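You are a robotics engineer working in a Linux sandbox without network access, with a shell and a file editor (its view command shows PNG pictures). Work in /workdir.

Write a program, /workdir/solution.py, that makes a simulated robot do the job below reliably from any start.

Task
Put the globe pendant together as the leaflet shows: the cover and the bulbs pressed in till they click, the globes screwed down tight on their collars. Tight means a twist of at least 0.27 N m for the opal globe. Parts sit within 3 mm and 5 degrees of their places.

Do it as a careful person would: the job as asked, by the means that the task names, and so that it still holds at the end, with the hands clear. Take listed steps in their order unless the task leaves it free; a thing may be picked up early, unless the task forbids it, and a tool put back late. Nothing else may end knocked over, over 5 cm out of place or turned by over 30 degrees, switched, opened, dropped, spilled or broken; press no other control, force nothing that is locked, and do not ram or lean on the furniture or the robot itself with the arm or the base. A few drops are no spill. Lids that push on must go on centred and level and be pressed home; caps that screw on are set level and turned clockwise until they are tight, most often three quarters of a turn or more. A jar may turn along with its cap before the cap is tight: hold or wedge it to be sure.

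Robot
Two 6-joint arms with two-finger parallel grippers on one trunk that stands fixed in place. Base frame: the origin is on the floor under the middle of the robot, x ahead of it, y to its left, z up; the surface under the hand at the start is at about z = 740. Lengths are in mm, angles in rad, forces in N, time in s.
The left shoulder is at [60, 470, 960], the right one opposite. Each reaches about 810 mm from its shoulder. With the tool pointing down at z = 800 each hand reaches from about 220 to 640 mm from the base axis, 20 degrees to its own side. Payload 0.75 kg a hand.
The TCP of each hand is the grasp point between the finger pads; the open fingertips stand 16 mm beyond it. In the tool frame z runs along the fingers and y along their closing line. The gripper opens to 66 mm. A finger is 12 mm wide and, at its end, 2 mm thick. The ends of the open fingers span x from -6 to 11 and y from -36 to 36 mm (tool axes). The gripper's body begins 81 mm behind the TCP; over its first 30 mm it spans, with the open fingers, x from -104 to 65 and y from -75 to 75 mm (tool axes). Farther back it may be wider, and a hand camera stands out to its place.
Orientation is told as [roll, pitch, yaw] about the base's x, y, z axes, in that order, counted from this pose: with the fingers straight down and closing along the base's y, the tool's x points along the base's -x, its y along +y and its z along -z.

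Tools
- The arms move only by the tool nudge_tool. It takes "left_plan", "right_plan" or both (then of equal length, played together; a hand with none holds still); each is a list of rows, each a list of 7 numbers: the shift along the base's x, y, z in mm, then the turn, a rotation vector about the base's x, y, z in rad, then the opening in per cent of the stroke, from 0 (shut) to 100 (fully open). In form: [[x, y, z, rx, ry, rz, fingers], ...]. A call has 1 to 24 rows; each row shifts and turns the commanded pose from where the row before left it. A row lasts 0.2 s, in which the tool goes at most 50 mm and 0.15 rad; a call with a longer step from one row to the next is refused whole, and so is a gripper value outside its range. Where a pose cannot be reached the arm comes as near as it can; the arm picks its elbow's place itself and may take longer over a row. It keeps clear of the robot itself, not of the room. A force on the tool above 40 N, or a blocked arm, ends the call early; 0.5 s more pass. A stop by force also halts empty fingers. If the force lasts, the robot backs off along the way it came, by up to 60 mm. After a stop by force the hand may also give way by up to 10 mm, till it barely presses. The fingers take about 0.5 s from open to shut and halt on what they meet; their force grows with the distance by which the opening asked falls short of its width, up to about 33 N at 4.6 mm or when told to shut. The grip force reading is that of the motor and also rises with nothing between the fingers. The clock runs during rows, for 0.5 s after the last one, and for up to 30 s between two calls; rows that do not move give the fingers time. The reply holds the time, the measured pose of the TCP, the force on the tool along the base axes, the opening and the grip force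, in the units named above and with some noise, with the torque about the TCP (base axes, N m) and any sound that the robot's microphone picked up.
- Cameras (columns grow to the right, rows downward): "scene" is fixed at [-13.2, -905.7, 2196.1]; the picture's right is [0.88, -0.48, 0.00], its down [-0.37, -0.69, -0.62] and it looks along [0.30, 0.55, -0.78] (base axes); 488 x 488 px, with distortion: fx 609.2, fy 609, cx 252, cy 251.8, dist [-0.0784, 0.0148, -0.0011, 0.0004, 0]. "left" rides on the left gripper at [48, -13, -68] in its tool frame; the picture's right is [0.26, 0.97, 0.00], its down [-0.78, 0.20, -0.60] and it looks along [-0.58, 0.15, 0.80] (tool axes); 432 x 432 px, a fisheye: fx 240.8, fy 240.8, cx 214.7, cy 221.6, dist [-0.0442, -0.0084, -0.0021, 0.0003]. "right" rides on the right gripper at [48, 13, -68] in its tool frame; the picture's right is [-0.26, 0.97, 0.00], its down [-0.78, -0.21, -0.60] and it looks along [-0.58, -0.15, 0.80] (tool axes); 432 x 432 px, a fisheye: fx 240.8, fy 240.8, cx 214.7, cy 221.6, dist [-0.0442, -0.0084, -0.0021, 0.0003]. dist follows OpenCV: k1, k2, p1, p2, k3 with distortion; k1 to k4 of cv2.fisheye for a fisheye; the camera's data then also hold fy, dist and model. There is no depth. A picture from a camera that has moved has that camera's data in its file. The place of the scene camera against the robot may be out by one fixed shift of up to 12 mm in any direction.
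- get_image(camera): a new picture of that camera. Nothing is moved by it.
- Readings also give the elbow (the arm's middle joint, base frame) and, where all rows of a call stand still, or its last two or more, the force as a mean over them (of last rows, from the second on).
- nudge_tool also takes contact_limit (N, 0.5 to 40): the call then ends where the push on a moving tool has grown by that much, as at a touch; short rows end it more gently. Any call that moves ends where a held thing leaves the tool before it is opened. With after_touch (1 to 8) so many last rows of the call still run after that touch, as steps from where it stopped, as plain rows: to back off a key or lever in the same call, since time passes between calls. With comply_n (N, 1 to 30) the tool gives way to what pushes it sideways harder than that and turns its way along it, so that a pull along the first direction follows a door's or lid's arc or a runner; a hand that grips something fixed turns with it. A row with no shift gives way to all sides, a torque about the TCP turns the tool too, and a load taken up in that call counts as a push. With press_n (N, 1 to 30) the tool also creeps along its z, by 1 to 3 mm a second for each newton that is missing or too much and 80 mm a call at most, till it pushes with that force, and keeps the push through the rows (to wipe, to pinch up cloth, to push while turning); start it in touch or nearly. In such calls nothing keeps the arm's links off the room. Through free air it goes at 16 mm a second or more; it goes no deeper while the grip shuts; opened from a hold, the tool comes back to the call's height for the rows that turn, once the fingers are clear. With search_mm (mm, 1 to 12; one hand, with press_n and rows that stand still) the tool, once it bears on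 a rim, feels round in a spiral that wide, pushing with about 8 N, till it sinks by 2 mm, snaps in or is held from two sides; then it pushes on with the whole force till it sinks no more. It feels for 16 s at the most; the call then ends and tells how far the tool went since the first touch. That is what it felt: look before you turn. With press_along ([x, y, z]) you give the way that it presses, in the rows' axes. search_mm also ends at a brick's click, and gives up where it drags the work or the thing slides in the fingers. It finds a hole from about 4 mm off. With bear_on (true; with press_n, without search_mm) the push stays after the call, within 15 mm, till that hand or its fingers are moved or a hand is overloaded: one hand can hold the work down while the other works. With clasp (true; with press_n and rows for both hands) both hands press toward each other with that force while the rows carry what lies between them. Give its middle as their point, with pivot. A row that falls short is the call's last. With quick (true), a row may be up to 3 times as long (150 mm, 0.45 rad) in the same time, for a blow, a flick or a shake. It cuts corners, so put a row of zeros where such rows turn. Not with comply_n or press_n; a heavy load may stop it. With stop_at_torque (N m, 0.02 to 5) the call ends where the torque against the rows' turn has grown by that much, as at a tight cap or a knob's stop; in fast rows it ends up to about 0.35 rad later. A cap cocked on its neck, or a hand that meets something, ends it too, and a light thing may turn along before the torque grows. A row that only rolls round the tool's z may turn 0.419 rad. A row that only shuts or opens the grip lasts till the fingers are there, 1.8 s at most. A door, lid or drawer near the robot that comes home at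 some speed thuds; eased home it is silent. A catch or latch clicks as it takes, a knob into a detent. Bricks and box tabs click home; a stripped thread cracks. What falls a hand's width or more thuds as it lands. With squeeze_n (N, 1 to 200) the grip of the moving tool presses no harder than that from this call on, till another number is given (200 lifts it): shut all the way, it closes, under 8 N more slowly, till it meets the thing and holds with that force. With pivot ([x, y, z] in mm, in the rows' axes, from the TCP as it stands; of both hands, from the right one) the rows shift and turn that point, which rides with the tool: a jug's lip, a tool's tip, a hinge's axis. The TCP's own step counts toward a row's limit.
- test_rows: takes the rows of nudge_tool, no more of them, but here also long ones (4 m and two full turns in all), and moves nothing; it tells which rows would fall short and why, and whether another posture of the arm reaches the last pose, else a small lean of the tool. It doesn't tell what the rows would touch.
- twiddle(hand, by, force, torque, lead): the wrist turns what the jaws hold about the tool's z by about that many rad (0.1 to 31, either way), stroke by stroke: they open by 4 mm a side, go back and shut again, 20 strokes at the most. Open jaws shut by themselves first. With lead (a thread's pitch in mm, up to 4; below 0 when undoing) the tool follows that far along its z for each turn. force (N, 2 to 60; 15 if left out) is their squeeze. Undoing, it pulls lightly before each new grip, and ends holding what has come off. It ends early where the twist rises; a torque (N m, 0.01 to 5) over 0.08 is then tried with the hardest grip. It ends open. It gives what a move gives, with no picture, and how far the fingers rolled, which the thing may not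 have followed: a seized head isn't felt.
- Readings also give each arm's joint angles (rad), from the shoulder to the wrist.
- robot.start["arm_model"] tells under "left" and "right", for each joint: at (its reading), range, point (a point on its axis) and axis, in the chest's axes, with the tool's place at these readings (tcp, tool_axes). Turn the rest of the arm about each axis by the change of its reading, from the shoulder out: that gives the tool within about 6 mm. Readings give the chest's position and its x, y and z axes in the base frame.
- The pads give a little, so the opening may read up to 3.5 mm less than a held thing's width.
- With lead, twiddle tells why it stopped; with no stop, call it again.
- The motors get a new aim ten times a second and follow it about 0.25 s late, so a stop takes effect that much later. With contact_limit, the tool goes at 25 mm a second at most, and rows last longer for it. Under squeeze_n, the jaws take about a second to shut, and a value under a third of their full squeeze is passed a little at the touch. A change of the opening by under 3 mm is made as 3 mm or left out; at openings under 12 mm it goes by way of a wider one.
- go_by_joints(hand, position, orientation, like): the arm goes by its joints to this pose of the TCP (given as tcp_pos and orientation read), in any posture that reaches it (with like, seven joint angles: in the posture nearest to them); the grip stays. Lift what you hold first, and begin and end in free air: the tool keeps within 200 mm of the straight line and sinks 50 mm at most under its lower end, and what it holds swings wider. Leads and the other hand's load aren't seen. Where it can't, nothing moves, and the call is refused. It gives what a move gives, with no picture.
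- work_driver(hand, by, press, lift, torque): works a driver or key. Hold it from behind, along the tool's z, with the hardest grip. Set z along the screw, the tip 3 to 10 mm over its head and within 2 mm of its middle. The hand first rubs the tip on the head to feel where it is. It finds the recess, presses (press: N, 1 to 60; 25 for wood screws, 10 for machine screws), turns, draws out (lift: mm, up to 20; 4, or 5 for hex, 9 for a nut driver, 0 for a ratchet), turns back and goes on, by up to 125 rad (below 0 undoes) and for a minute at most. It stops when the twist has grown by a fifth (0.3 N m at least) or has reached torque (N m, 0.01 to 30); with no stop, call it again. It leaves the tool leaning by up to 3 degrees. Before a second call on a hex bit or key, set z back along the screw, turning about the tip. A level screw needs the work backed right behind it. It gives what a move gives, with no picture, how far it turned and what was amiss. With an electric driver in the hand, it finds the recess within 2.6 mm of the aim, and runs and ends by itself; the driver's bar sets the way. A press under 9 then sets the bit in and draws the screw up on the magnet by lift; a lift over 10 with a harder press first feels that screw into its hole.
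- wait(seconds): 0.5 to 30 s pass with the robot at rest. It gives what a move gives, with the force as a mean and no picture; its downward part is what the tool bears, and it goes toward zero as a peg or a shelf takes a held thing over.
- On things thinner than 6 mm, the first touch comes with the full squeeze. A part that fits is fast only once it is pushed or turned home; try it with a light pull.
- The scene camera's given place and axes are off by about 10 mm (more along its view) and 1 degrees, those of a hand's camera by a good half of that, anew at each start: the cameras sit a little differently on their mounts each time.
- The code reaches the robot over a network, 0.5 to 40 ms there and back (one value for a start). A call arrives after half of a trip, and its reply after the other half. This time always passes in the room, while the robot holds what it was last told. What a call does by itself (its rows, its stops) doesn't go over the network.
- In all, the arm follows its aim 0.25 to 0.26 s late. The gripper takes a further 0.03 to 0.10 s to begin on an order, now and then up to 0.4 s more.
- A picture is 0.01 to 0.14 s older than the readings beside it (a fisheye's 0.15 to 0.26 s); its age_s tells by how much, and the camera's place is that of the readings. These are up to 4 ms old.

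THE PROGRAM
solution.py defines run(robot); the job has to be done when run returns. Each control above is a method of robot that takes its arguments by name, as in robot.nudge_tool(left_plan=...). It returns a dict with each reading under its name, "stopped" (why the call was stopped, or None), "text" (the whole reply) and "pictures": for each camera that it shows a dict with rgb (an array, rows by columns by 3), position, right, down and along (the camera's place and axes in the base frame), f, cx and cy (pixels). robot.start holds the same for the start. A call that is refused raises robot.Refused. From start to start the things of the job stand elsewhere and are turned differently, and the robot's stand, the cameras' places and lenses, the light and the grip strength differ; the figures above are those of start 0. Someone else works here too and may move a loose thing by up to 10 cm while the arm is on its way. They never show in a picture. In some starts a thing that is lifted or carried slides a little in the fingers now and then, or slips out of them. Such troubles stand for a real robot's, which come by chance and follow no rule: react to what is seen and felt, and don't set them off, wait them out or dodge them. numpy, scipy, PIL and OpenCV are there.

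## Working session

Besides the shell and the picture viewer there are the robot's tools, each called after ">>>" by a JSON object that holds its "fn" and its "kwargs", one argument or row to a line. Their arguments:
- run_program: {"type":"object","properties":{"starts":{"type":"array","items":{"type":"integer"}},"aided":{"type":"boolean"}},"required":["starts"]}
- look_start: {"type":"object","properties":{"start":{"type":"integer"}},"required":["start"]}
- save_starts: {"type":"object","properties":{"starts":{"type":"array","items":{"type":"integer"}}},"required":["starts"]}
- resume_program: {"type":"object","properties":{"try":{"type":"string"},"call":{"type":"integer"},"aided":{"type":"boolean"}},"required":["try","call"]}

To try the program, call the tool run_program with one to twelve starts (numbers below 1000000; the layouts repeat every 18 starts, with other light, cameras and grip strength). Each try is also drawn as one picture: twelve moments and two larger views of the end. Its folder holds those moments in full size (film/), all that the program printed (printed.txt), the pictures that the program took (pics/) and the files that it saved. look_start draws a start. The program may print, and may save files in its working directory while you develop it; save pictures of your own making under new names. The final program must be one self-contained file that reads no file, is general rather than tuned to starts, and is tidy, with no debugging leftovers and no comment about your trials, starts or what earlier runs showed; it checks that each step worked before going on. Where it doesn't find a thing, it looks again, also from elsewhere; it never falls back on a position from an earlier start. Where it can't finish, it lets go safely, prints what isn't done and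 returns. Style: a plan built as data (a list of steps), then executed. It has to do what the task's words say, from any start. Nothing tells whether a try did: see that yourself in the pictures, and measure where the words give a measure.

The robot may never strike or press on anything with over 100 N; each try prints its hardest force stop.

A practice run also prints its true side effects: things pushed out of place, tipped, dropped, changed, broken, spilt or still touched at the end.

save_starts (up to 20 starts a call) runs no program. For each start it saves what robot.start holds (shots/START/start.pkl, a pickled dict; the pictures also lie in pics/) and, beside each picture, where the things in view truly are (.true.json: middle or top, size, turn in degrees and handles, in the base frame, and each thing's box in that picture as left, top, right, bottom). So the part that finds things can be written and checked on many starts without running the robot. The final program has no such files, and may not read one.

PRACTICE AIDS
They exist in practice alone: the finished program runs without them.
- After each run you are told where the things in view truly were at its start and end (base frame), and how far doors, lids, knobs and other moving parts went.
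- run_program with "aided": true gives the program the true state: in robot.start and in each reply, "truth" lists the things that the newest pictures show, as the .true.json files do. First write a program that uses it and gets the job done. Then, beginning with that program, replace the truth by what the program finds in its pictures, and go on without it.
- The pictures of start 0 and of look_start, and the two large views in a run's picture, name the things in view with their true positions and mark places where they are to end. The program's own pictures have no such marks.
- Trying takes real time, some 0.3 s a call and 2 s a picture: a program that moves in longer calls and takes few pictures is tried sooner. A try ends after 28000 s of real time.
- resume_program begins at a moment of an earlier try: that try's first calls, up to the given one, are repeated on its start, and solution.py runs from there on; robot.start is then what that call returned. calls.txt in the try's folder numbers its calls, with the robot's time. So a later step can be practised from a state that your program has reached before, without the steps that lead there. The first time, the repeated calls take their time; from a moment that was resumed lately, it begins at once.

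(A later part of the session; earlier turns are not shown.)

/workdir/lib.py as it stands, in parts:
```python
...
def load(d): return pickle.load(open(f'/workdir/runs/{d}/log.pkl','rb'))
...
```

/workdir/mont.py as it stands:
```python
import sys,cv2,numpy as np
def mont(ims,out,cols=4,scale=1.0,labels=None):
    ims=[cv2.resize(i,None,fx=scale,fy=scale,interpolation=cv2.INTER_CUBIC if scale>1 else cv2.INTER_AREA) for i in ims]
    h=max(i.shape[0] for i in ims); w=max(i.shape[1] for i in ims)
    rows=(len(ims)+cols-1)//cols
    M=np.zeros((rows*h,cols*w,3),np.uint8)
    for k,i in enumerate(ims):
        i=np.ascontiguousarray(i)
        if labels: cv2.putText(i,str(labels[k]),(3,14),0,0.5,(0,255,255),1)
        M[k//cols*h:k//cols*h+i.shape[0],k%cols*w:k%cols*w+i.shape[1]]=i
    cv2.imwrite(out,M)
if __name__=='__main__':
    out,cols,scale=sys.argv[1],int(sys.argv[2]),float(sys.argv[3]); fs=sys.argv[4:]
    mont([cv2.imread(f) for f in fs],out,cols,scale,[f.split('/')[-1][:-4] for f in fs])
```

```bash
cd /workdir && awk '($1>=100 && $1<=135) || ($1>=250 && $1<=260) || ($1>=307 && $1<=338) || ($1>=466 && $1<=495) || ($1>=695 && $1<=723) || ($1>=785 && $1<=807)' runs/016_start3/notes.txt | grep -v "^    " | grep "lower\|hover" | cut -c1-200; cat lib.py | head -80; cat ta.py; cat trace.py
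```

```text
104    hover [ -0.3   1.  -16.7] 13
105    lower [ -1.1   1.  -17.3] [-2.1  1.2  1.5]
106    lower [ -1.9   0.8 -16.5] [-5.6  5.   3.2]
107    lower [ -2.5   1.4 -15. ] [-2.9  3.9  2.4]
108    lower [ -2.7   1.7 -13.7] [-8.3  6.3  9.2]
129    hover [  0.4  -0.1 -16.7] 13
130    lower [ -0.3   0.3 -17.3] [-2.4  3.2  0.2]
131    lower [ -1.1   1.  -17.4] [-5.4  6.   2.4]
132    lower [ -1.7   1.1 -14.9] [-3.9  3.1  4. ]
133    lower [ -1.6   0.9 -13.1] [-8.2  6.2  5.9]
250    hover [ -0.1  -0.  -15.8] 8
251    lower [ -0.2   0.4 -14.6] [ 0.7 -1.5  1.6]
252    lower [  0.3   0.1 -10.5] [-0.3 -0.6  2.4]
253    lower [ 0.2 -0.5 -5.8] [-1.2  1.6  3. ]
254    lower [ 0.2 -0.1 -3.1] [0.5 0.2 2.5]
255    lower [ 0.  -0.2 -1.2] [-5.6  4.9  8.2]
256    lower [-0.5  0.3 -1.1] [-5.5  5.1 10.1]
257    lower [-0.9  0.4 -0.9] [-8.3  6.3 13.1]
258    lower [-1.3  0.7 -0.6] [-10.7  10.3  16.4]
307    hover [  0.    0.  -20.6] 13
308    lower [ -1.6  -0.3 -21.1] [-3.3 -3.5  2.3]
309    lower [ -2.8  -1.2 -17.9] [1.8 1.2 3.3]
310    lower [ -3.8  -1.9 -17. ] [2.6 2.3 7.9]
311    lower [ -4.8  -2.8 -17. ] [-0.1 -1.4  8.4]
332    hover [  0.2   0.2 -19.9] 13
333    lower [ -0.4  -0.4 -20.4] [-3.5 -3.1  0.8]
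334    lower [ -1.4  -1.5 -18. ] [-1.9 -1.1  2.9]
335    lower [ -2.8  -2.3 -17. ] [-0.5 -0.2  4.7]
336    lower [ -4.2  -3.6 -16.9] [ 0.6  1.5 10.2]
466    hover [  0.2  -0.4 -20.8] 8
467    lower [ -0.8  -1.1 -19.2] [-0.6 -0.5  2.9]
468    lower [ -1.6  -1.6 -16.8] [-0.6  0.1  3.4]
469    lower [ -2.1  -1.6 -15.8] [-0.8 -0.4  9.5]
470    lower [ -2.8  -2.1 -13.8] [-1.8 -1.1 10.3]
471    lower [ -3.3  -2.6 -12. ] [-3.6 -2.3 13.5]
488    hover [ -0.    0.1 -19.1] 10
489    lower [ -0.   -0.4 -16.2] [1.6 1.  2. ]
490    lower [ -0.6  -0.6 -10.3] [ 1.3 -0.3  2.4]
491    lower [-0.8 -0.8 -4.2] [0.3 0.1 3. ]
492    lower [-0.7 -0.6  0.5] [-0.1  0.8  2.9]
695    hover [-0.7  0.7 -7.9] 13
696    lower [-1.3  0.1 -7.6] [1.3 2.  8.7]
697    lower [-2.4 -1.3 -7.4] [ 3.1  1.6 10. ]
698    lower [-3.1 -2.1 -7.7] [ 0.2 -0.6 11.7]
715    hover [  0.4   0.3 -12.2] 10
716    lower [ 0.1 -0.1 -9.3] [-4.2 -3.3  0.9]
717    lower [-1.  -1.3 -5.4] [-2.8 -2.9  2. ]
718    lower [-1.1 -1.2 -2. ] [-1.  -0.6  2.5]
719    lower [-1.6 -1.5 -1.8] [-2.2 -1.7  7.7]
720    lower [-2.2 -1.8 -1.7] [-5.  -5.  10.4]
721    lower [-2.3 -2.  -1.6] [-7.2 -6.1 12. ]
722    lower [-2.8 -2.6 -1.2] [-8.9 -8.5 13.8]
785    hover [ -0.1  -0.3 -12.4] 8
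786    lower [  0.2  -0.3 -10.6] [-6.3  2.8  0.9]
787    lower [-0.7 -0.2 -9. ] [-4.6  1.7  2.1]
788    lower [-1.1  0.  -8.4] [-4.8  2.1  5.6]
789    lower [-3.4  0.5 -8.3] [-5.   1.8  8.1]
790    lower [-5.4  0.8 -8. ] [-2.3  1.4 10.8]
800    hover [  0.3   0.1 -10.6] 3
801    lower [-0.5 -0.3 -7.7] [ 0.2 -0.2  2.7]
802    lower [-0.4 -0.6 -5.1] [-0.5 -0.3  2.7]
803    lower [-0.7 -0.1 -2.9] [ 1.6 -0.8  2.9]
804    lower [-1.1 -0.1 -1.8] [-0.1  0.5 10. ]
805    lower [-1.7  0.2 -1.6] [-1.6  0.3 13. ]
806    lower [-2.4  0.4 -1.4] [-3.2  1.4 13.8]
import pickle,sys,glob,time,json,os
EVENTS=[]
def note(*a): pass
def mark(*a): pass
def true(*a): return ''
for _f in sorted(glob.glob('/workdir/src/[a-y]_*.py')):
    exec(compile(open(_f).read(),_f,'exec'))
from mont import mont
np.set_printoptions(precision=1,suppress=True,linewidth=180)
KIND={'pendant canopy':'canopy','globe holder':'globe holder','brass collar':'collar','bulb holder':'bulb holder','opal globe':'globe','terminal cover':'cover','capsule bulb':'bulb'}
def load(d): return pickle.load(open(f'/workdir/runs/{d}/log.pkl','rb'))
def events(d): return pickle.load(open(f'/workdir/runs/{d}/events.pkl','rb'))
def pics(L):
    for i,(n,kw,r,_) in enumerate(L):
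        if 'clock' in r: last=r
        if n=='get_image': yield i,kw['camera'],r['pictures'][kw['camera']],last
def truths(L):
    T={}
    for n,kw,r,_ in L:
        for t in r.get('truth',[]): T[(t['name'],tuple(t['centre']))]=t
    return list(T.values())
class Fake:
    class Refused(Exception): pass
    def __init__(s,start): s.start=start
def arms(L): return {h:Arm(Fake(L[0][2]),h) for h in HANDS}
def views(L,A,sel=None):
    out=[]
    for i,h,p,last in pics(L):
        if sel is not None and i not in sel: continue
        A[h].read(last); v=View(p,A[h]); v.i=i; v.truth=last.get('truth'); out.append(v)
    return out
def draw(view,fits,z=3,crop=None,size=None,mask=False):
    im=view.rgb[...,::-1].copy()
    if mask: im[view.clear<.5,2]//=2; im[view.clear<.5,2]+=90
    im=cv2.resize(im,None,fx=z,fy=z,interpolation=cv2.INTER_CUBIC)
    allp=[]
    for f in fits:
        o=0
        for v,a in zip(f.views,f.marks):
            if v is view:
                allp.append(a)
                for k,p in enumerate(a):
                    c=[(255,0,255),(0,0,255),(0,200,0)][f.state[o+k]]
                    cv2.circle(im,tuple(np.round(((p+.5)*z-.5)*4).astype(int)),6,c,-1,cv2.LINE_AA,2)
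            o+=len(a)
    if crop and allp:
        P=np.clip(np.concatenate(allp),0,431); c=(P.min(0)+P.max(0))/2; r=(P.max(0)-P.min(0)).max()/2+crop
        im=cv2.getRectSubPix(im,(int(2*r*z),)*2,tuple(map(float,c*z)))
    if size: im=cv2.resize(im,(size,size),interpolation=cv2.INTER_AREA)
    return im
def align(P,Q):
    P,Q=np.array(P),np.array(Q); a,b=P[:,:2]-P[:,:2].mean(0),Q[:,:2]-Q[:,:2].mean(0)
    th=np.arctan2((a[:,0]*b[:,1]-a[:,1]*b[:,0]).sum(),(a*b).sum()); R=rot(2,th)
    return frame(np.r_[(Q.mean(0)-R@P.mean(0))[:2],0],R)
def tnear(TR,kind,p): return min([t for t in TR if KIND.get(t['name'])==kind],key=lambda t:norm(np.array(t['centre'][:2])-p[:2]))
def surveyed(s):
    L=load(f'008_start{s}'); A=arms(L)
    for a,e in zip(A.values(),pickle.load(open(f'/workdir/runs/008_start{s}/err.pkl','rb'))): a.errors=e
    return list(A.values()),views(L,A),truths(L)
def world(s):
    TH,bare=pickle.load(open(f'/workdir/runs/008_start{s}/world.pkl','rb')); W=World(); TH=[Thing(*t) for t in TH]
    W.canopy,W.holders,W.loose,W.bare=TH[0],TH[1:3],TH[3:],bare; return W
def moved(d):
    L=load(d); seen={}
    for i,(n,kw,r,_) in enumerate(L):
        for t in r.get('truth') or []:
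            if KIND.get(t['name']) in FOOT and all(norm(np.subtract(t['centre'],c))>4 for c in seen.get(t['name'],[])):
                seen.setdefault(t['name'],[]).append(t['centre'])
                if i>70: print(i,n,t['name'],t['centre'],t['tilt'],[(e[2].get('left_tcp_pos'),e[2].get('right_tcp_pos')) for e in L[i-1:i+1]])
def replay(d):
    L=load(d); E=events(d); A=arms(L); w=[e for e in E if e[0]=='world'][0]
    for a,e in zip(A.values(),w[2]): a.errors=e
    W=World(); TH=[Thing(*t) for t in w[3]]; W.canopy=TH[0]; W.holders=[t for t in TH if 'holder' in t.kind]; W.loose=[t for t in TH if t.kind in FOOT]; W.bare=w[4]
    return L,E,A,W
def crop(v,p,mm,size):
    r=v.focal[0]*mm/norm(p-v.eye); c=v.project(p); M=np.array([[2*r/size,0,c[0]-r],[0,2*r/size,c[1]-r]])
    return cv2.warpAffine(v.rgb[...,::-1].copy(),M,(size,size),flags=cv2.INTER_CUBIC|cv2.WARP_INVERSE_MAP)
def replay(d,call=0):
    L=load(d); E=events(d); A=arms(L); ws=[e for e in E if e[0]=='world']; w=([e for e in ws if e[1]<=call] or ws[:1])[-1]
    for a,e in zip(A.values(),w[2]): a.errors=e
from lib import *
ims=[]
for a in sys.argv[1:]:
    run,c=a.split(':'); c=int(c); run=run.replace('_','_start')
    v,W=at(run,c); e=[e for e in events(run) if e[0]=='aim' and e[1]==c-1][0]; kind,n=e[2:4]
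    can=Thing('canopy',v.canopy); f=fit_thing(can,v.things[1:],[v],doubts(3,2,.7,1.5),(8,4,2,2))
    w=v.altered(pose=v.arm.mount(),clear=v.lens,leniency=.4); g=Fit([w],DETAILS[kind],v.newheld,doubts(2,2,2,2),(10,5,3,2)); g.views=[v]
    im=draw(v,[f,g],4); p=(v.project(apply(v.canopy,SEATS[kind][n]))+v.project((v.arm.pose@v.newheld)[:3,3]))/2
    r={'cover':130,'bulb':70,'collar':100,'globe':130}[kind]
    ims.append(cv2.resize(cv2.getRectSubPix(im,(8*r,8*r),tuple(map(float,p*4))),(750,750),interpolation=cv2.INTER_AREA)); print(a,round(f.sure,2),f.place,turn_of(f.pose@inverse(W.canopy.pose))/DEG,round(g.support,2),g.hits,g.place,tilt(v.arm.pose@g.pose)//DEG)
grid(ims,2)
from lib import *
def trace(run,a,b):
    L,E,A,W=replay(run,a); C={}
    np.set_printoptions(formatter={'float':lambda x:'%5.1f'%x})
    for h in HANDS: C[h]=A[h].chain.pose(A[h].q)
    for i,(n,kw,r,_) in enumerate(L[:b+1]):
        if n!='nudge_tool': continue
        h='left' if 'left_plan' in kw else 'right'; arm=A[h]; q0=arm.q; c0=arm.chain.joints(C[h])
        for row in kw[h+'_plan']: C[h]=varied(C[h],np.array(row[:6]))
        arm.read(r); c=arm.chain.joints(C[h])
        if i>=a: print(i,h[0],len(kw[h+'_plan']),'dc',(c-c0)*1e3,'dq',(arm.q-q0)*1e3,'lead',(c-arm.q-arm.sag(arm.q))*1e3,'z%.1f'%arm.pose[2,3])
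    print(arm.q)
if __name__=='__main__': trace(sys.argv[1],int(sys.argv[2]),int(sys.argv[3]))
```

```bash
cd /workdir && python3 trace.py 016_start3 90 108; python3 trace.py 016_start3 293 311; python3 - <<'E'
from lib import *
L=load('016_start3')
for i in list(range(90,109))+list(range(293,312)):
    n,kw,r,_=L[i]
    if n=='nudge_tool':
        h='left' if 'left_plan' in kw else 'right'
        print(i,np.sum(kw[h+'_plan'],0)[:3],r[h+'_tcp_pos'],r[h+'_orientation'],r[h+'_force'],r['clock'])
E
```

```text
90 l 1 dc [ -0.1   6.9   0.6  11.4  -2.4 -13.5] dq [  0.9   6.2  -1.2  11.9  -2.7  -9.9] lead [  2.8  32.2 -21.0 -34.8   2.9  35.3] z799.5
91 l 1 dc [ -4.7   6.0   2.6  11.9   0.6 -17.6] dq [ -0.1   4.7  -0.1  11.3  -0.5 -16.6] lead [ -1.8  33.5 -18.3 -34.2   4.0  34.4] z797.7
92 l 1 dc [ -1.0   5.7   3.3  13.5  -2.1 -16.7] dq [ -2.7   6.3   0.3  15.2   0.6 -19.2] lead [ -0.1  32.9 -15.4 -35.9   1.3  37.0] z795.2
93 l 1 dc [  4.6   4.2   4.5  15.0  -5.9 -14.1] dq [  0.2   5.5   0.1  15.2  -5.0 -16.1] lead [  4.3  31.7 -11.0 -36.1   0.4  39.0] z792.9
94 l 1 dc [  1.1  -2.2   8.4  10.1  -2.5 -11.0] dq [  1.9  -0.1   6.5  15.3  -3.7 -13.5] lead [  3.4  29.6  -9.2 -41.3   1.6  41.5] z791.9
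95 l 1 dc [ -0.2  -3.1   5.8   4.2  -0.6  -5.1] dq [  0.6   1.1   4.3   3.7  -0.3  -5.0] lead [  2.6  25.3  -7.6 -40.8   1.2  41.4] z790.1
96 l 1 dc [ -4.8  -4.7   1.2  -7.2   4.4   4.7] dq [ -0.0  -1.3   3.9  -6.2  -0.4   3.6] lead [ -2.2  21.8 -10.4 -41.8   6.1  42.5] z789.0
97 l 1 dc [ -0.4  -1.9  -4.9 -10.7   2.2  12.2] dq [ -0.2  -0.1  -0.9  -9.9  -0.0  11.2] lead [ -2.4  20.0 -14.4 -42.6   8.3  43.5] z788.6
98 l 1 dc [  0.1  -1.0  -6.9 -12.0   2.2  14.2] dq [ -0.2   0.2  -2.2  -7.7   1.4   6.0] lead [ -2.1  18.8 -19.0 -46.9   9.2  51.7] z788.6
99 l 1 dc [  0.2  -0.9  -7.0 -12.0   2.3  14.3] dq [  0.4   0.4  -5.6 -19.8   2.7  25.7] lead [ -2.3  17.6 -20.4 -39.1   8.8  40.3] z788.7
100 l 1 dc [ -0.1  -0.4  -7.8 -12.6   2.7  14.8] dq [ -0.5  -1.5  -2.3 -10.5   2.0  11.0] lead [ -1.8  18.6 -25.9 -41.1   9.5  44.0] z789.6
101 l 1 dc [  0.3  -0.4  -7.9 -12.3   2.5  14.8] dq [ -0.5   1.1 -12.4 -12.8   1.4  19.1] lead [ -1.0  17.2 -21.3 -40.7  10.7  39.8] z792.0
102 l 1 dc [  4.8  -1.7   2.9   2.9  -3.9   0.3] dq [  0.4  -0.3   0.2   0.3  -0.9   0.8] lead [  3.4  15.8 -18.6 -38.1   7.7  39.3] z792.1
103 l 1 dc [  0.8  -1.6   3.1   2.4  -1.1  -2.3] dq [ -0.6   0.5  -1.3  -0.3   2.4  -1.1] lead [  4.9  13.6 -14.1 -35.4   4.3  38.1] z792.4
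104 l 1 dc [  0.0   8.6  -1.2  11.3  -2.4 -13.3] dq [  0.9  -0.5   0.3   6.3  -1.0  -5.2] lead [  3.9  22.7 -15.6 -30.4   2.9  30.0] z793.0
105 l 1 dc [  0.0   8.7  -1.3  11.3  -2.3 -13.3] dq [  1.2   2.6   0.6  12.0  -2.2 -14.2] lead [  2.7  28.8 -17.6 -31.1   2.7  31.0] z792.1
106 l 1 dc [  0.0   8.8  -1.5  11.3  -2.2 -13.2] dq [ -0.4   5.3  -1.5  14.1  -0.6 -16.7] lead [  3.1  32.3 -17.7 -33.9   1.0  34.4] z790.6
107 l 1 dc [  0.0   8.9  -1.7  11.3  -2.1 -13.2] dq [ -0.5   3.7   0.2  11.7  -0.7  -9.3] lead [  3.6  37.5 -19.6 -34.3  -0.5  30.6] z789.3
108 l 2 dc [ -0.0 -22.4   4.7 -25.0   4.5  30.2] dq [  0.2  -1.0  -0.6 -22.3  -0.3  20.7] lead [  3.4  16.1 -14.3 -37.1   4.5  40.1] z788.2
[ -0.8   0.8   1.5   1.3   0.5  -1.9]
293 r 1 dc [ -0.5   1.4   9.1  -0.2 -10.5   0.2] dq [ -0.2   2.5  -2.1   1.9  -5.5  -1.2] lead [  5.6  30.6   9.9 -19.3  -9.8  16.1] z863.6
294 r 1 dc [ -0.8  -3.6  18.7  -0.3 -15.2   0.3] dq [  0.3  -0.2   9.0  -1.0 -11.8  -0.7] lead [  4.6  27.2  19.6 -18.6 -13.2  17.1] z861.3
295 r 1 dc [ -0.8  -3.7  19.1  -0.3 -15.4   0.3] dq [ -0.6  -0.3  24.0   1.3 -18.8  -0.5] lead [  4.4  23.7  14.7 -20.3  -9.8  17.8] z854.0
296 r 1 dc [ -0.7   0.7  -2.5   0.4   1.7  -0.9] dq [  0.4  -0.6   9.1   0.8  -8.5   0.2] lead [  3.4  25.1   3.1 -20.6   0.4  16.7] z851.7
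297 r 1 dc [ -1.1   1.0  -8.8   0.9   7.7  -2.0] dq [  0.1  -0.3  -3.8   0.8   6.0  -1.5] lead [  2.2  26.4  -1.9 -20.5   2.1  16.2] z852.8
298 r 1 dc [ -1.3   2.4  -9.8   1.0   7.3  -2.2] dq [ -1.2   2.4 -14.4   1.1   8.9  -3.0] lead [  2.1  26.4   2.7 -20.6   0.5  17.1] z855.9
299 r 1 dc [ -0.6  -0.5   6.4   0.0  -5.9  -0.2] dq [ -1.6   0.7  -3.4   0.8   2.6  -2.0] lead [  3.1  25.2  12.6 -21.5  -8.1  18.9] z856.5
300 r 1 dc [  4.6  -0.7   8.8  -2.6  -7.8   6.1] dq [  0.3  -1.1   2.8  -1.3  -7.6   2.1] lead [  7.3  25.6  18.6 -22.7  -8.3  22.9] z856.9
301 r 1 dc [  0.6  -3.7  15.9  -0.8 -12.1   1.7] dq [  0.1  -1.0  18.7  -0.4 -15.7   5.5] lead [  7.8  22.8  15.8 -23.2  -4.7  19.1] z851.7
302 r 1 dc [  0.5  -3.0  -1.0  -0.0   4.0   0.2] dq [ -0.2  -0.5   3.8   2.8  -0.6  -1.7] lead [  8.5  20.3  10.9 -26.1  -0.2  21.0] z850.6
303 r 1 dc [  0.0   0.0  -6.9   0.3   6.8  -0.5] dq [  0.7  -0.6   1.8  -0.4  -1.2   0.9] lead [  7.8  20.9   2.2 -25.4   7.9  19.6] z850.4
304 r 1 dc [ -0.5   0.7  -8.1   0.6   7.4  -1.2] dq [  0.2   1.4  -3.6  -1.7   9.3   1.1] lead [  7.1  20.2  -2.3 -23.1   5.9  17.3] z850.1
305 r 1 dc [ -0.3   5.0 -16.5   0.6  11.4  -1.2] dq [  0.6   1.2 -18.6  -0.1  14.4  -0.0] lead [  6.2  24.0  -0.2 -22.3   3.0  16.1] z855.1
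306 r 1 dc [ -4.7   1.2   0.3   2.2  -1.8  -5.4] dq [ -0.8   0.1  -1.3   0.4   1.1  -5.6] lead [  2.4  25.1   1.4 -20.5   0.1  16.3] z855.4
307 r 1 dc [  0.0   5.0   7.0  -0.5 -12.0   0.9] dq [ -1.4  -0.2   0.5  -0.1  -7.4  -1.1] lead [  3.8  30.2   8.0 -21.0  -4.5  18.4] z855.9
308 r 1 dc [  0.0   5.3   6.6  -0.5 -11.8   0.9] dq [ -0.9   7.3  -1.8   2.8  -9.7  -3.1] lead [  4.7  28.3  16.3 -24.3  -6.6  22.4] z852.7
309 r 1 dc [  0.0   5.6   6.1  -0.5 -11.6   0.9] dq [  0.0  -2.5  10.7  -1.3 -18.1   1.1] lead [  4.6  36.3  11.7 -23.6  -0.1  22.2] z851.8
310 r 1 dc [  0.0   5.9   5.7  -0.6 -11.5   0.9] dq [  0.3   0.4   1.5  -1.4  -8.8   2.1] lead [  4.4  41.7  16.0 -22.7  -2.8  21.1] z851.7
311 r 2 dc [ -0.0 -14.6 -13.9   0.9  28.5  -1.6] dq [  0.2   3.9 -13.4  -0.1  30.6  -0.3] lead [  4.2  23.2  15.4 -21.7  -4.9  19.8] z851.6
[  0.7   0.9   0.8  -0.0   1.0   0.1]
90 [-0.2  0.2 -3.5] [538.2, 117.7, 796.0] [-0.063, -0.822, 0.035] [-2.6, 3.4, 2.7] 151.7
91 [-2.1 -1.1 -3.5] [538.4, 117.8, 794.1] [-0.068, -0.824, 0.042] [-2.9, 3.1, 2.3] 152.4
92 [-0.9  0.3 -3.5] [537.7, 117.0, 791.5] [-0.07, -0.827, 0.044] [-1.1, 1.5, 2.6] 153.1
93 [ 0.9  2.3 -3.1] [537.9, 116.4, 789.2] [-0.075, -0.829, 0.045] [-0.4, -0.1, 3.0] 153.8
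94 [-0.7  1.5 -0.8] [537.9, 117.7, 788.1] [-0.075, -0.831, 0.043] [1.6, -2.5, 2.4] 154.5
95 [-0.8  0.7  0.2] [537.2, 119.0, 786.3] [-0.072, -0.829, 0.042] [1.4, -3.6, 0.4] 155.2
96 [-1.7 -1.5  2. ] [536.0, 119.9, 785.3] [-0.07, -0.824, 0.042] [0.3, -1.9, -1.3] 155.9
97 [ 0.6 -0.9  2. ] [535.5, 119.9, 784.9] [-0.066, -0.82, 0.038] [-0.6, 2.0, 0.9] 156.6
98 [ 1. -1.  2.] [535.5, 119.8, 785.0] [-0.066, -0.818, 0.04] [1.6, -0.1, -1.9] 157.3
99 [ 1.1 -0.9  2. ] [535.7, 119.8, 785.2] [-0.056, -0.813, 0.031] [-1.5, 3.3, -0.7] 158.0
100 [ 1.  -1.1  2. ] [535.6, 119.5, 786.1] [-0.054, -0.811, 0.03] [-3.5, 3.7, -0.6] 158.7
101 [ 1.2 -1.   2. ] [537.4, 117.0, 788.6] [-0.054, -0.813, 0.026] [-3.1, 3.0, -0.7] 159.4
102 [1.3 2.  0.2] [537.5, 117.0, 788.7] [-0.054, -0.813, 0.025] [-3.4, 3.1, -0.7] 160.1
103 [-0.1  0.7  0.1] [537.6, 116.9, 788.9] [-0.054, -0.814, 0.027] [0.8, -0.8, -1.4] 160.8
104 [ 0.   0.  -3.9] [538.3, 117.0, 789.5] [-0.056, -0.817, 0.028] [-2.1, 1.2, 1.5] 161.5
105 [ 0.   0.  -3.9] [539.0, 117.3, 788.6] [-0.061, -0.82, 0.033] [-5.6, 5.0, 3.2] 162.2
106 [ 0.   0.  -3.9] [539.5, 116.9, 787.0] [-0.065, -0.824, 0.037] [-2.9, 3.9, 2.4] 162.9
107 [ 0.   0.  -3.9] [539.6, 116.7, 785.6] [-0.063, -0.827, 0.033] [-8.3, 6.3, 9.2] 163.6
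108 [ 0.  -0.1  9.9] [538.4, 117.1, 784.7] [-0.059, -0.817, 0.031] [-0.7, 0.3, -1.2] 164.5
293 [-0.  -0.4 -3.5] [542.8, -35.9, 861.5] [-0.01, -0.407, 0.672] [-3.2, -3.3, 1.5] 407.4
294 [-0.6 -1.2 -3.5] [542.8, -35.8, 859.2] [-0.011, -0.41, 0.674] [2.7, 1.4, 1.7] 408.1
295 [-0.7 -1.3 -3.5] [541.2, -37.4, 851.9] [-0.01, -0.405, 0.674] [2.9, 3.0, 1.3] 408.8
296 [ 0.4 -0.1  0.3] [540.5, -37.5, 849.6] [-0.009, -0.405, 0.674] [-2.1, -1.4, 0.0] 409.5
297 [ 0.9 -0.1  2. ] [540.3, -37.5, 850.7] [-0.009, -0.403, 0.675] [-7.8, -7.1, -0.7] 410.2
298 [ 1.1 -0.1  1.5] [541.9, -36.9, 853.8] [-0.009, -0.406, 0.676] [-9.8, -7.4, -0.9] 410.9
299 [-0.1 -0.5 -1.6] [542.7, -37.4, 854.4] [-0.009, -0.406, 0.676] [-3.3, -1.1, 2.0] 411.6
300 [-2.2  1.5 -2.2] [543.3, -36.8, 854.7] [-0.009, -0.412, 0.675] [1.1, 1.6, 1.4] 412.3
301 [-1.1 -0.6 -2.5] [542.1, -37.8, 849.6] [-0.007, -0.41, 0.67] [3.7, 3.2, 1.5] 413.0
302 [-0.3  0.1  2. ] [541.3, -38.1, 848.5] [-0.005, -0.407, 0.67] [4.1, 3.2, 1.0] 413.7
303 [0.3 0.3 2. ] [540.9, -37.9, 848.3] [-0.005, -0.407, 0.67] [-1.7, -1.6, -1.1] 414.4
304 [0.6 0.2 2. ] [540.3, -38.7, 848.0] [-0.007, -0.4, 0.67] [-3.1, -2.1, -1.3] 415.1
305 [1.1 0.8 2. ] [541.4, -37.3, 853.0] [-0.007, -0.403, 0.67] [-7.9, -8.6, -0.2] 415.8
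306 [ 1.9 -1.9 -0.8] [541.8, -37.6, 853.3] [-0.009, -0.403, 0.675] [-8.1, -7.7, -1.4] 416.5
307 [ 0.   0.  -4.9] [543.3, -37.4, 853.8] [-0.009, -0.41, 0.675] [-3.3, -3.5, 2.3] 417.2
308 [ 0.   0.  -4.9] [544.4, -36.5, 850.5] [-0.007, -0.414, 0.676] [1.8, 1.2, 3.3] 417.9
309 [ 0.  0. -5.] [545.2, -35.9, 849.6] [-0.007, -0.424, 0.676] [2.6, 2.3, 7.9] 418.6
310 [ 0.  0. -5.] [546.1, -35.1, 849.5] [-0.007, -0.431, 0.675] [-0.1, -1.4, 8.4] 419.4
311 [-0.  -0.1 12.4] [544.1, -37.0, 849.5] [-0.009, -0.41, 0.675] [-10.6, -8.7, 0.4] 420.3
```

```bash
cd /workdir && python3 - <<'E'
from lib import *
for s in (2,3,14,17):
  L=load(f'016_start{s}')
  for i,(n,kw,r,_) in enumerate(L):
    if r.get('stopped'):
        h='left' if 'left_plan' in kw else 'right'
        print(s,[l for l in r['text'].split('\n') if 'touch' in l])
        for j in (i-1,i,i+1):
            r=L[j][2]
            if 'clock' in r: print('  ',j,r[h+'_tcp_pos'],r[h+'_orientation'],r[h+'_force'],r[h+'_width'],r['clock'],r.get('heard'))
E
for s in 2 14 17; do echo == $s; grep -v "^    " runs/016_start$s/notes.txt | grep "STEP\|hover\|SETB\|CHECK\|PICK\|bundle" | cut -c1-150; done
```

```text
2 []
   291 [429.0, 47.6, 907.5] [0.094, -0.517, 0.653] [-0.3, -1.5, -2.9] 0.0 361.7 None
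   292 [429.1, 47.6, 907.6] [0.093, -0.519, 0.653] [0.2, 1.2, 0.7] 11.9 362.6 None
2 ['the right tool went since the first touch: [-0.8, -0.5, -6.7]']
   444 [552.5, -5.7, 885.7] [0.091, -0.581, 0.595] [-4.8, -5.2, 12.3] 39.2 565.3 None
   445 [551.9, -6.5, 879.0] [0.094, -0.593, 0.595] [2.6, 1.7, 3.3] 38.8 570.0 None
   446 [550.1, -8.3, 889.0] [0.094, -0.567, 0.586] [5.9, 6.0, -7.5] 38.8 571.1 None
2 ['the right tool went since the first touch: [-2.3, -0.5, -6.7]']
   713 [529.4, -95.8, 871.6] [0.094, -0.503, 0.091] [-3.5, -3.1, 13.0] 12.9 886.0 None
   714 [527.5, -97.2, 865.0] [0.098, -0.538, 0.096] [-3.9, -3.2, 3.5] 12.9 892.8 None
== 2
1 STEP find the parts
64 bundle 32 0.91
64 bundle 32 0.90
64 bundle 72 1.42
64 bundle 72 1.42
64 STEP bring the parts within reach
64 STEP press the cover on
64 PICK right cover [ 254.6 -153.8  750. ] cost 9.38 lean -0->0 open 52.00
98 PICK left cover [238.1  69.4 749.2] cost 6.63 lean 50->50 open 57.00
137    hover [  0.4   0.1 -14.7] 10
153 CHECK cover 0 [-0.2 -0.7 -0.3] tilt 0.90 0.61 1.00 TRUE [-1.1  1.6 -0. ] y-103 t0
153 STEP set collar 1 on
153 PICK right collar [377.3 -83.7 744.5] cost 0.42 lean 15->15 open 58.00
195    hover [ -0.1   0.3 -17.8] 6
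204 CHECK collar 0 [-0.3 -0.1 -0.6] tilt 0.51 0.81 1.00 TRUE [-1.   3.4  0.2] y128 t0
204 STEP set collar 2 on
204 PICK left collar [350.3 310.6 744.5] cost 0.77 lean 15->15 open 58.00
248    hover [  0.4   0.2 -16.7] 13
259 CHECK collar 1 [-0.   0.3 -0.6] tilt 0.41 0.84 1.00 TRUE [-0.9  4.6 -1.2] y-4 t0
259 STEP set collar 3 on
259 PICK right collar [332.5 113.9 744.5] cost 1.65 lean 30->30 open 58.00
292 SETBACK the right arm was stopped: stopped in row 6 (right hand): the held thing left the tool; the commanded pose is now the measured one
357 STEP set collar 3 on
357 PICK right collar [382.8  45.9 744.5] cost 3.09 lean 30->30 open 53.00
396    hover [  1.3   0.9 -19. ] 13
421    hover [ -0.3  -0.  -19.2] 13
441    hover [ -0.   -0.4 -19.8] 8
446 SETBACK the right arm was stopped: stopped in row 2 (right hand): it sank and bears again, or is held from two sides; the commanded pose is now th
531 STEP set collar 3 on
531 PICK left collar [ 332.6 -145.1  744.5] cost 1.56 lean 30->30 open 58.00
577    hover [  0.1   0.  -21.5] 13
588 CHECK collar 2 [ 0.1 -0.3  0.6] tilt 0.35 0.86 1.00 TRUE [ 0.8  2.3 -0.2] y-145 t180
588 STEP set collar 4 on
588 PICK left collar [344.6 189.1 744.5] cost 1.09 lean 20->20 open 58.00
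625    hover [  0.7  -0.8 -16.5] 13
636 CHECK collar 3 [-0.2  0.3 -0.3] tilt 0.60 0.88 1.00 TRUE [-1.1  4.4 -0.2] y-2 t0
636 STEP press bulb 1 in
653 PICK right bulb [ 408.4 -391.1  761. ] cost 1.24 lean 30->30 open 31.00
696    hover [ -0.3   0.1 -11.5] 5
710    hover [ -0.1   0.2 -12.9] 3
715 SETBACK the right arm was stopped: stopped in row 2 (right hand): it sank and bears again, or is held from two sides; the commanded pose is now th
== 14
1 STEP find the parts
64 bundle 48 0.98
64 bundle 47 0.96
64 bundle 78 1.18
64 bundle 78 1.16
64 STEP bring the parts within reach
64 STEP press the cover on
64 PICK right cover [ 592.3 -391.1  750. ] cost 7.25 lean 50->50 open 62.00
92    hover [ -0.   -0.1 -15.9] 5
108 CHECK cover 0 [-0.  -0.5  0.6] tilt 0.85 0.51 0.96 TRUE [-3.5  0.9 -0.6] y-85 t0
108 STEP set collar 1 on
108 PICK right collar [ 510.6 -106.6  744.5] cost 0.19 lean 15->15 open 58.00
138    hover [  0.2   0.3 -20.4] 3
148 CHECK collar 0 [-0.  -0.1  0.3] tilt 0.64 0.84 1.00 TRUE [-1.9  1.9 -1.8] y-109 t0
148 STEP set collar 2 on
148 PICK left collar [324.  196.5 744.5] cost 2.31 lean 35->35 open 58.00
187    hover [ -0.9   0.5 -20. ] 13
197 CHECK collar 1 [-0.1  0.1 -0.6] tilt 0.78 0.89 1.00 TRUE [-3.3  2.5 -0.8] y-35 t0
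197 STEP set collar 3 on
197 PICK right collar [392.3 -54.7 744.5] cost 0.82 lean 20->20 open 58.00
242    hover [  0.1  -0.3 -19.7] 13
267    hover [ -1.1  -0.1 -20.3] 13
279 CHECK collar 2 [-0.2 -0.3 -0.6] tilt 0.98 0.83 1.00 TRUE [-2.7  0.9 -1.3] y137 t0
279 STEP set collar 4 on
279 PICK right collar [466.9 -22.2 744.5] cost 2.00 lean 35->35 open 58.00
309    hover [  0.3   0.3 -19.4] 3
317 CHECK collar 3 [ 0.3 -0.4  0.5] tilt 0.54 0.88 1.00 TRUE [-1.3  1.1 -0.7] y34 t0
317 STEP press bulb 1 in
335 PICK right bulb [ 474.7 -519.1  761. ] cost 0.99 lean 30->30 open 31.00
375    hover [ -2.3  -0.2 -13.9] 13
400    hover [ -1.1   0.1 -11.5] 13
405 SETBACK the right arm was stopped: stopped in row 2 (right hand): it sank and bears again, or is held from two sides; the commanded pose is now th
426 SETBACK things round a bulb have moved
490 STEP press bulb 1 in
548 PICK right bulb [ 533.6 -422.4  761. ] cost 0.94 lean 30->30 open 31.00
572 SETBACK the bulb has shifted too far in the fingers
== 17
1 STEP find the parts
64 bundle 47 0.99
64 bundle 47 0.99
64 bundle 83 1.04
64 bundle 83 1.04
64 STEP bring the parts within reach
64 STEP press the cover on
64 PICK right cover [407.5 -95.6 750. ] cost 5.17 lean 50->50 open 57.00
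91    hover [ -0.3  -0.3 -17. ] 3
105 CHECK cover 0 [-0.   0.3 -0.3] tilt 0.39 0.47 0.90 TRUE [-0.7  1.9  0. ] y-90 t0
105 STEP set collar 1 on
105 PICK right collar [ 605.7 -171.8  744.5] cost 2.09 lean 15->15 open 49.00
145    hover [ -0.8  -0.3 -19.9] 13
159    hover [ -0.1  -0.1 -20.5] 3
170 CHECK collar 0 [-0.3  0.  -0.6] tilt 0.57 0.84 1.00 TRUE [-2.4  1.  -0.1] y-150 t0
170 STEP set collar 2 on
170 PICK left collar [359.6 105.9 744.5] cost 0.39 lean 10->10 open 58.00
200    hover [  0.1   0.1 -20.8] 2
210 CHECK collar 1 [0.2 0.5 0.2] tilt 0.30 0.78 1.00 TRUE [-1.4  2.1 -0.5] y-47 t0
210 STEP set collar 3 on
210 PICK right collar [ 366.8 -164.2  744.5] cost 0.60 lean 15->15 open 58.00
258    hover [ -0.4  -0.2 -18. ] 11
270 CHECK collar 2 [-0.1 -0.3 -0.3] tilt 0.30 0.75 1.00 TRUE [-2.   1.2 -0. ] y159 t0
270 STEP set collar 4 on
270 PICK left collar [281.4   4.1 744.5] cost 1.32 lean 25->25 open 58.00
311    hover [  0.2  -0.4 -17.9] 3
321 CHECK collar 3 [ 0.2  0.5 -0.2] tilt 0.59 0.67 1.00 TRUE [-2.1  1.9 -0.3] y49 t0
321 STEP press bulb 1 in
339 PICK right bulb [ 467.5 -503.9  761. ] cost 1.13 lean 25->25 open 31.00
388    hover [  0.1  -0.4 -11.9] 10
408    hover [ -0.3  -0.  -12. ] 9
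413 SETBACK the right arm was stopped: stopped in row 2 (right hand): it sank and bears again, or is held from two sides; the commanded pose is now th
435 SETBACK things round a bulb have moved
499 STEP press bulb 1 in
515 PICK right bulb [ 354.7 -509.3  745.9] cost 3.14 lean -40->51 open 26.00
550 SETBACK the bulb has shifted too far in the fingersTraceback (most recent call last):
  File "<stdin>", line 9, in <module>
IndexError: list index out of range
```

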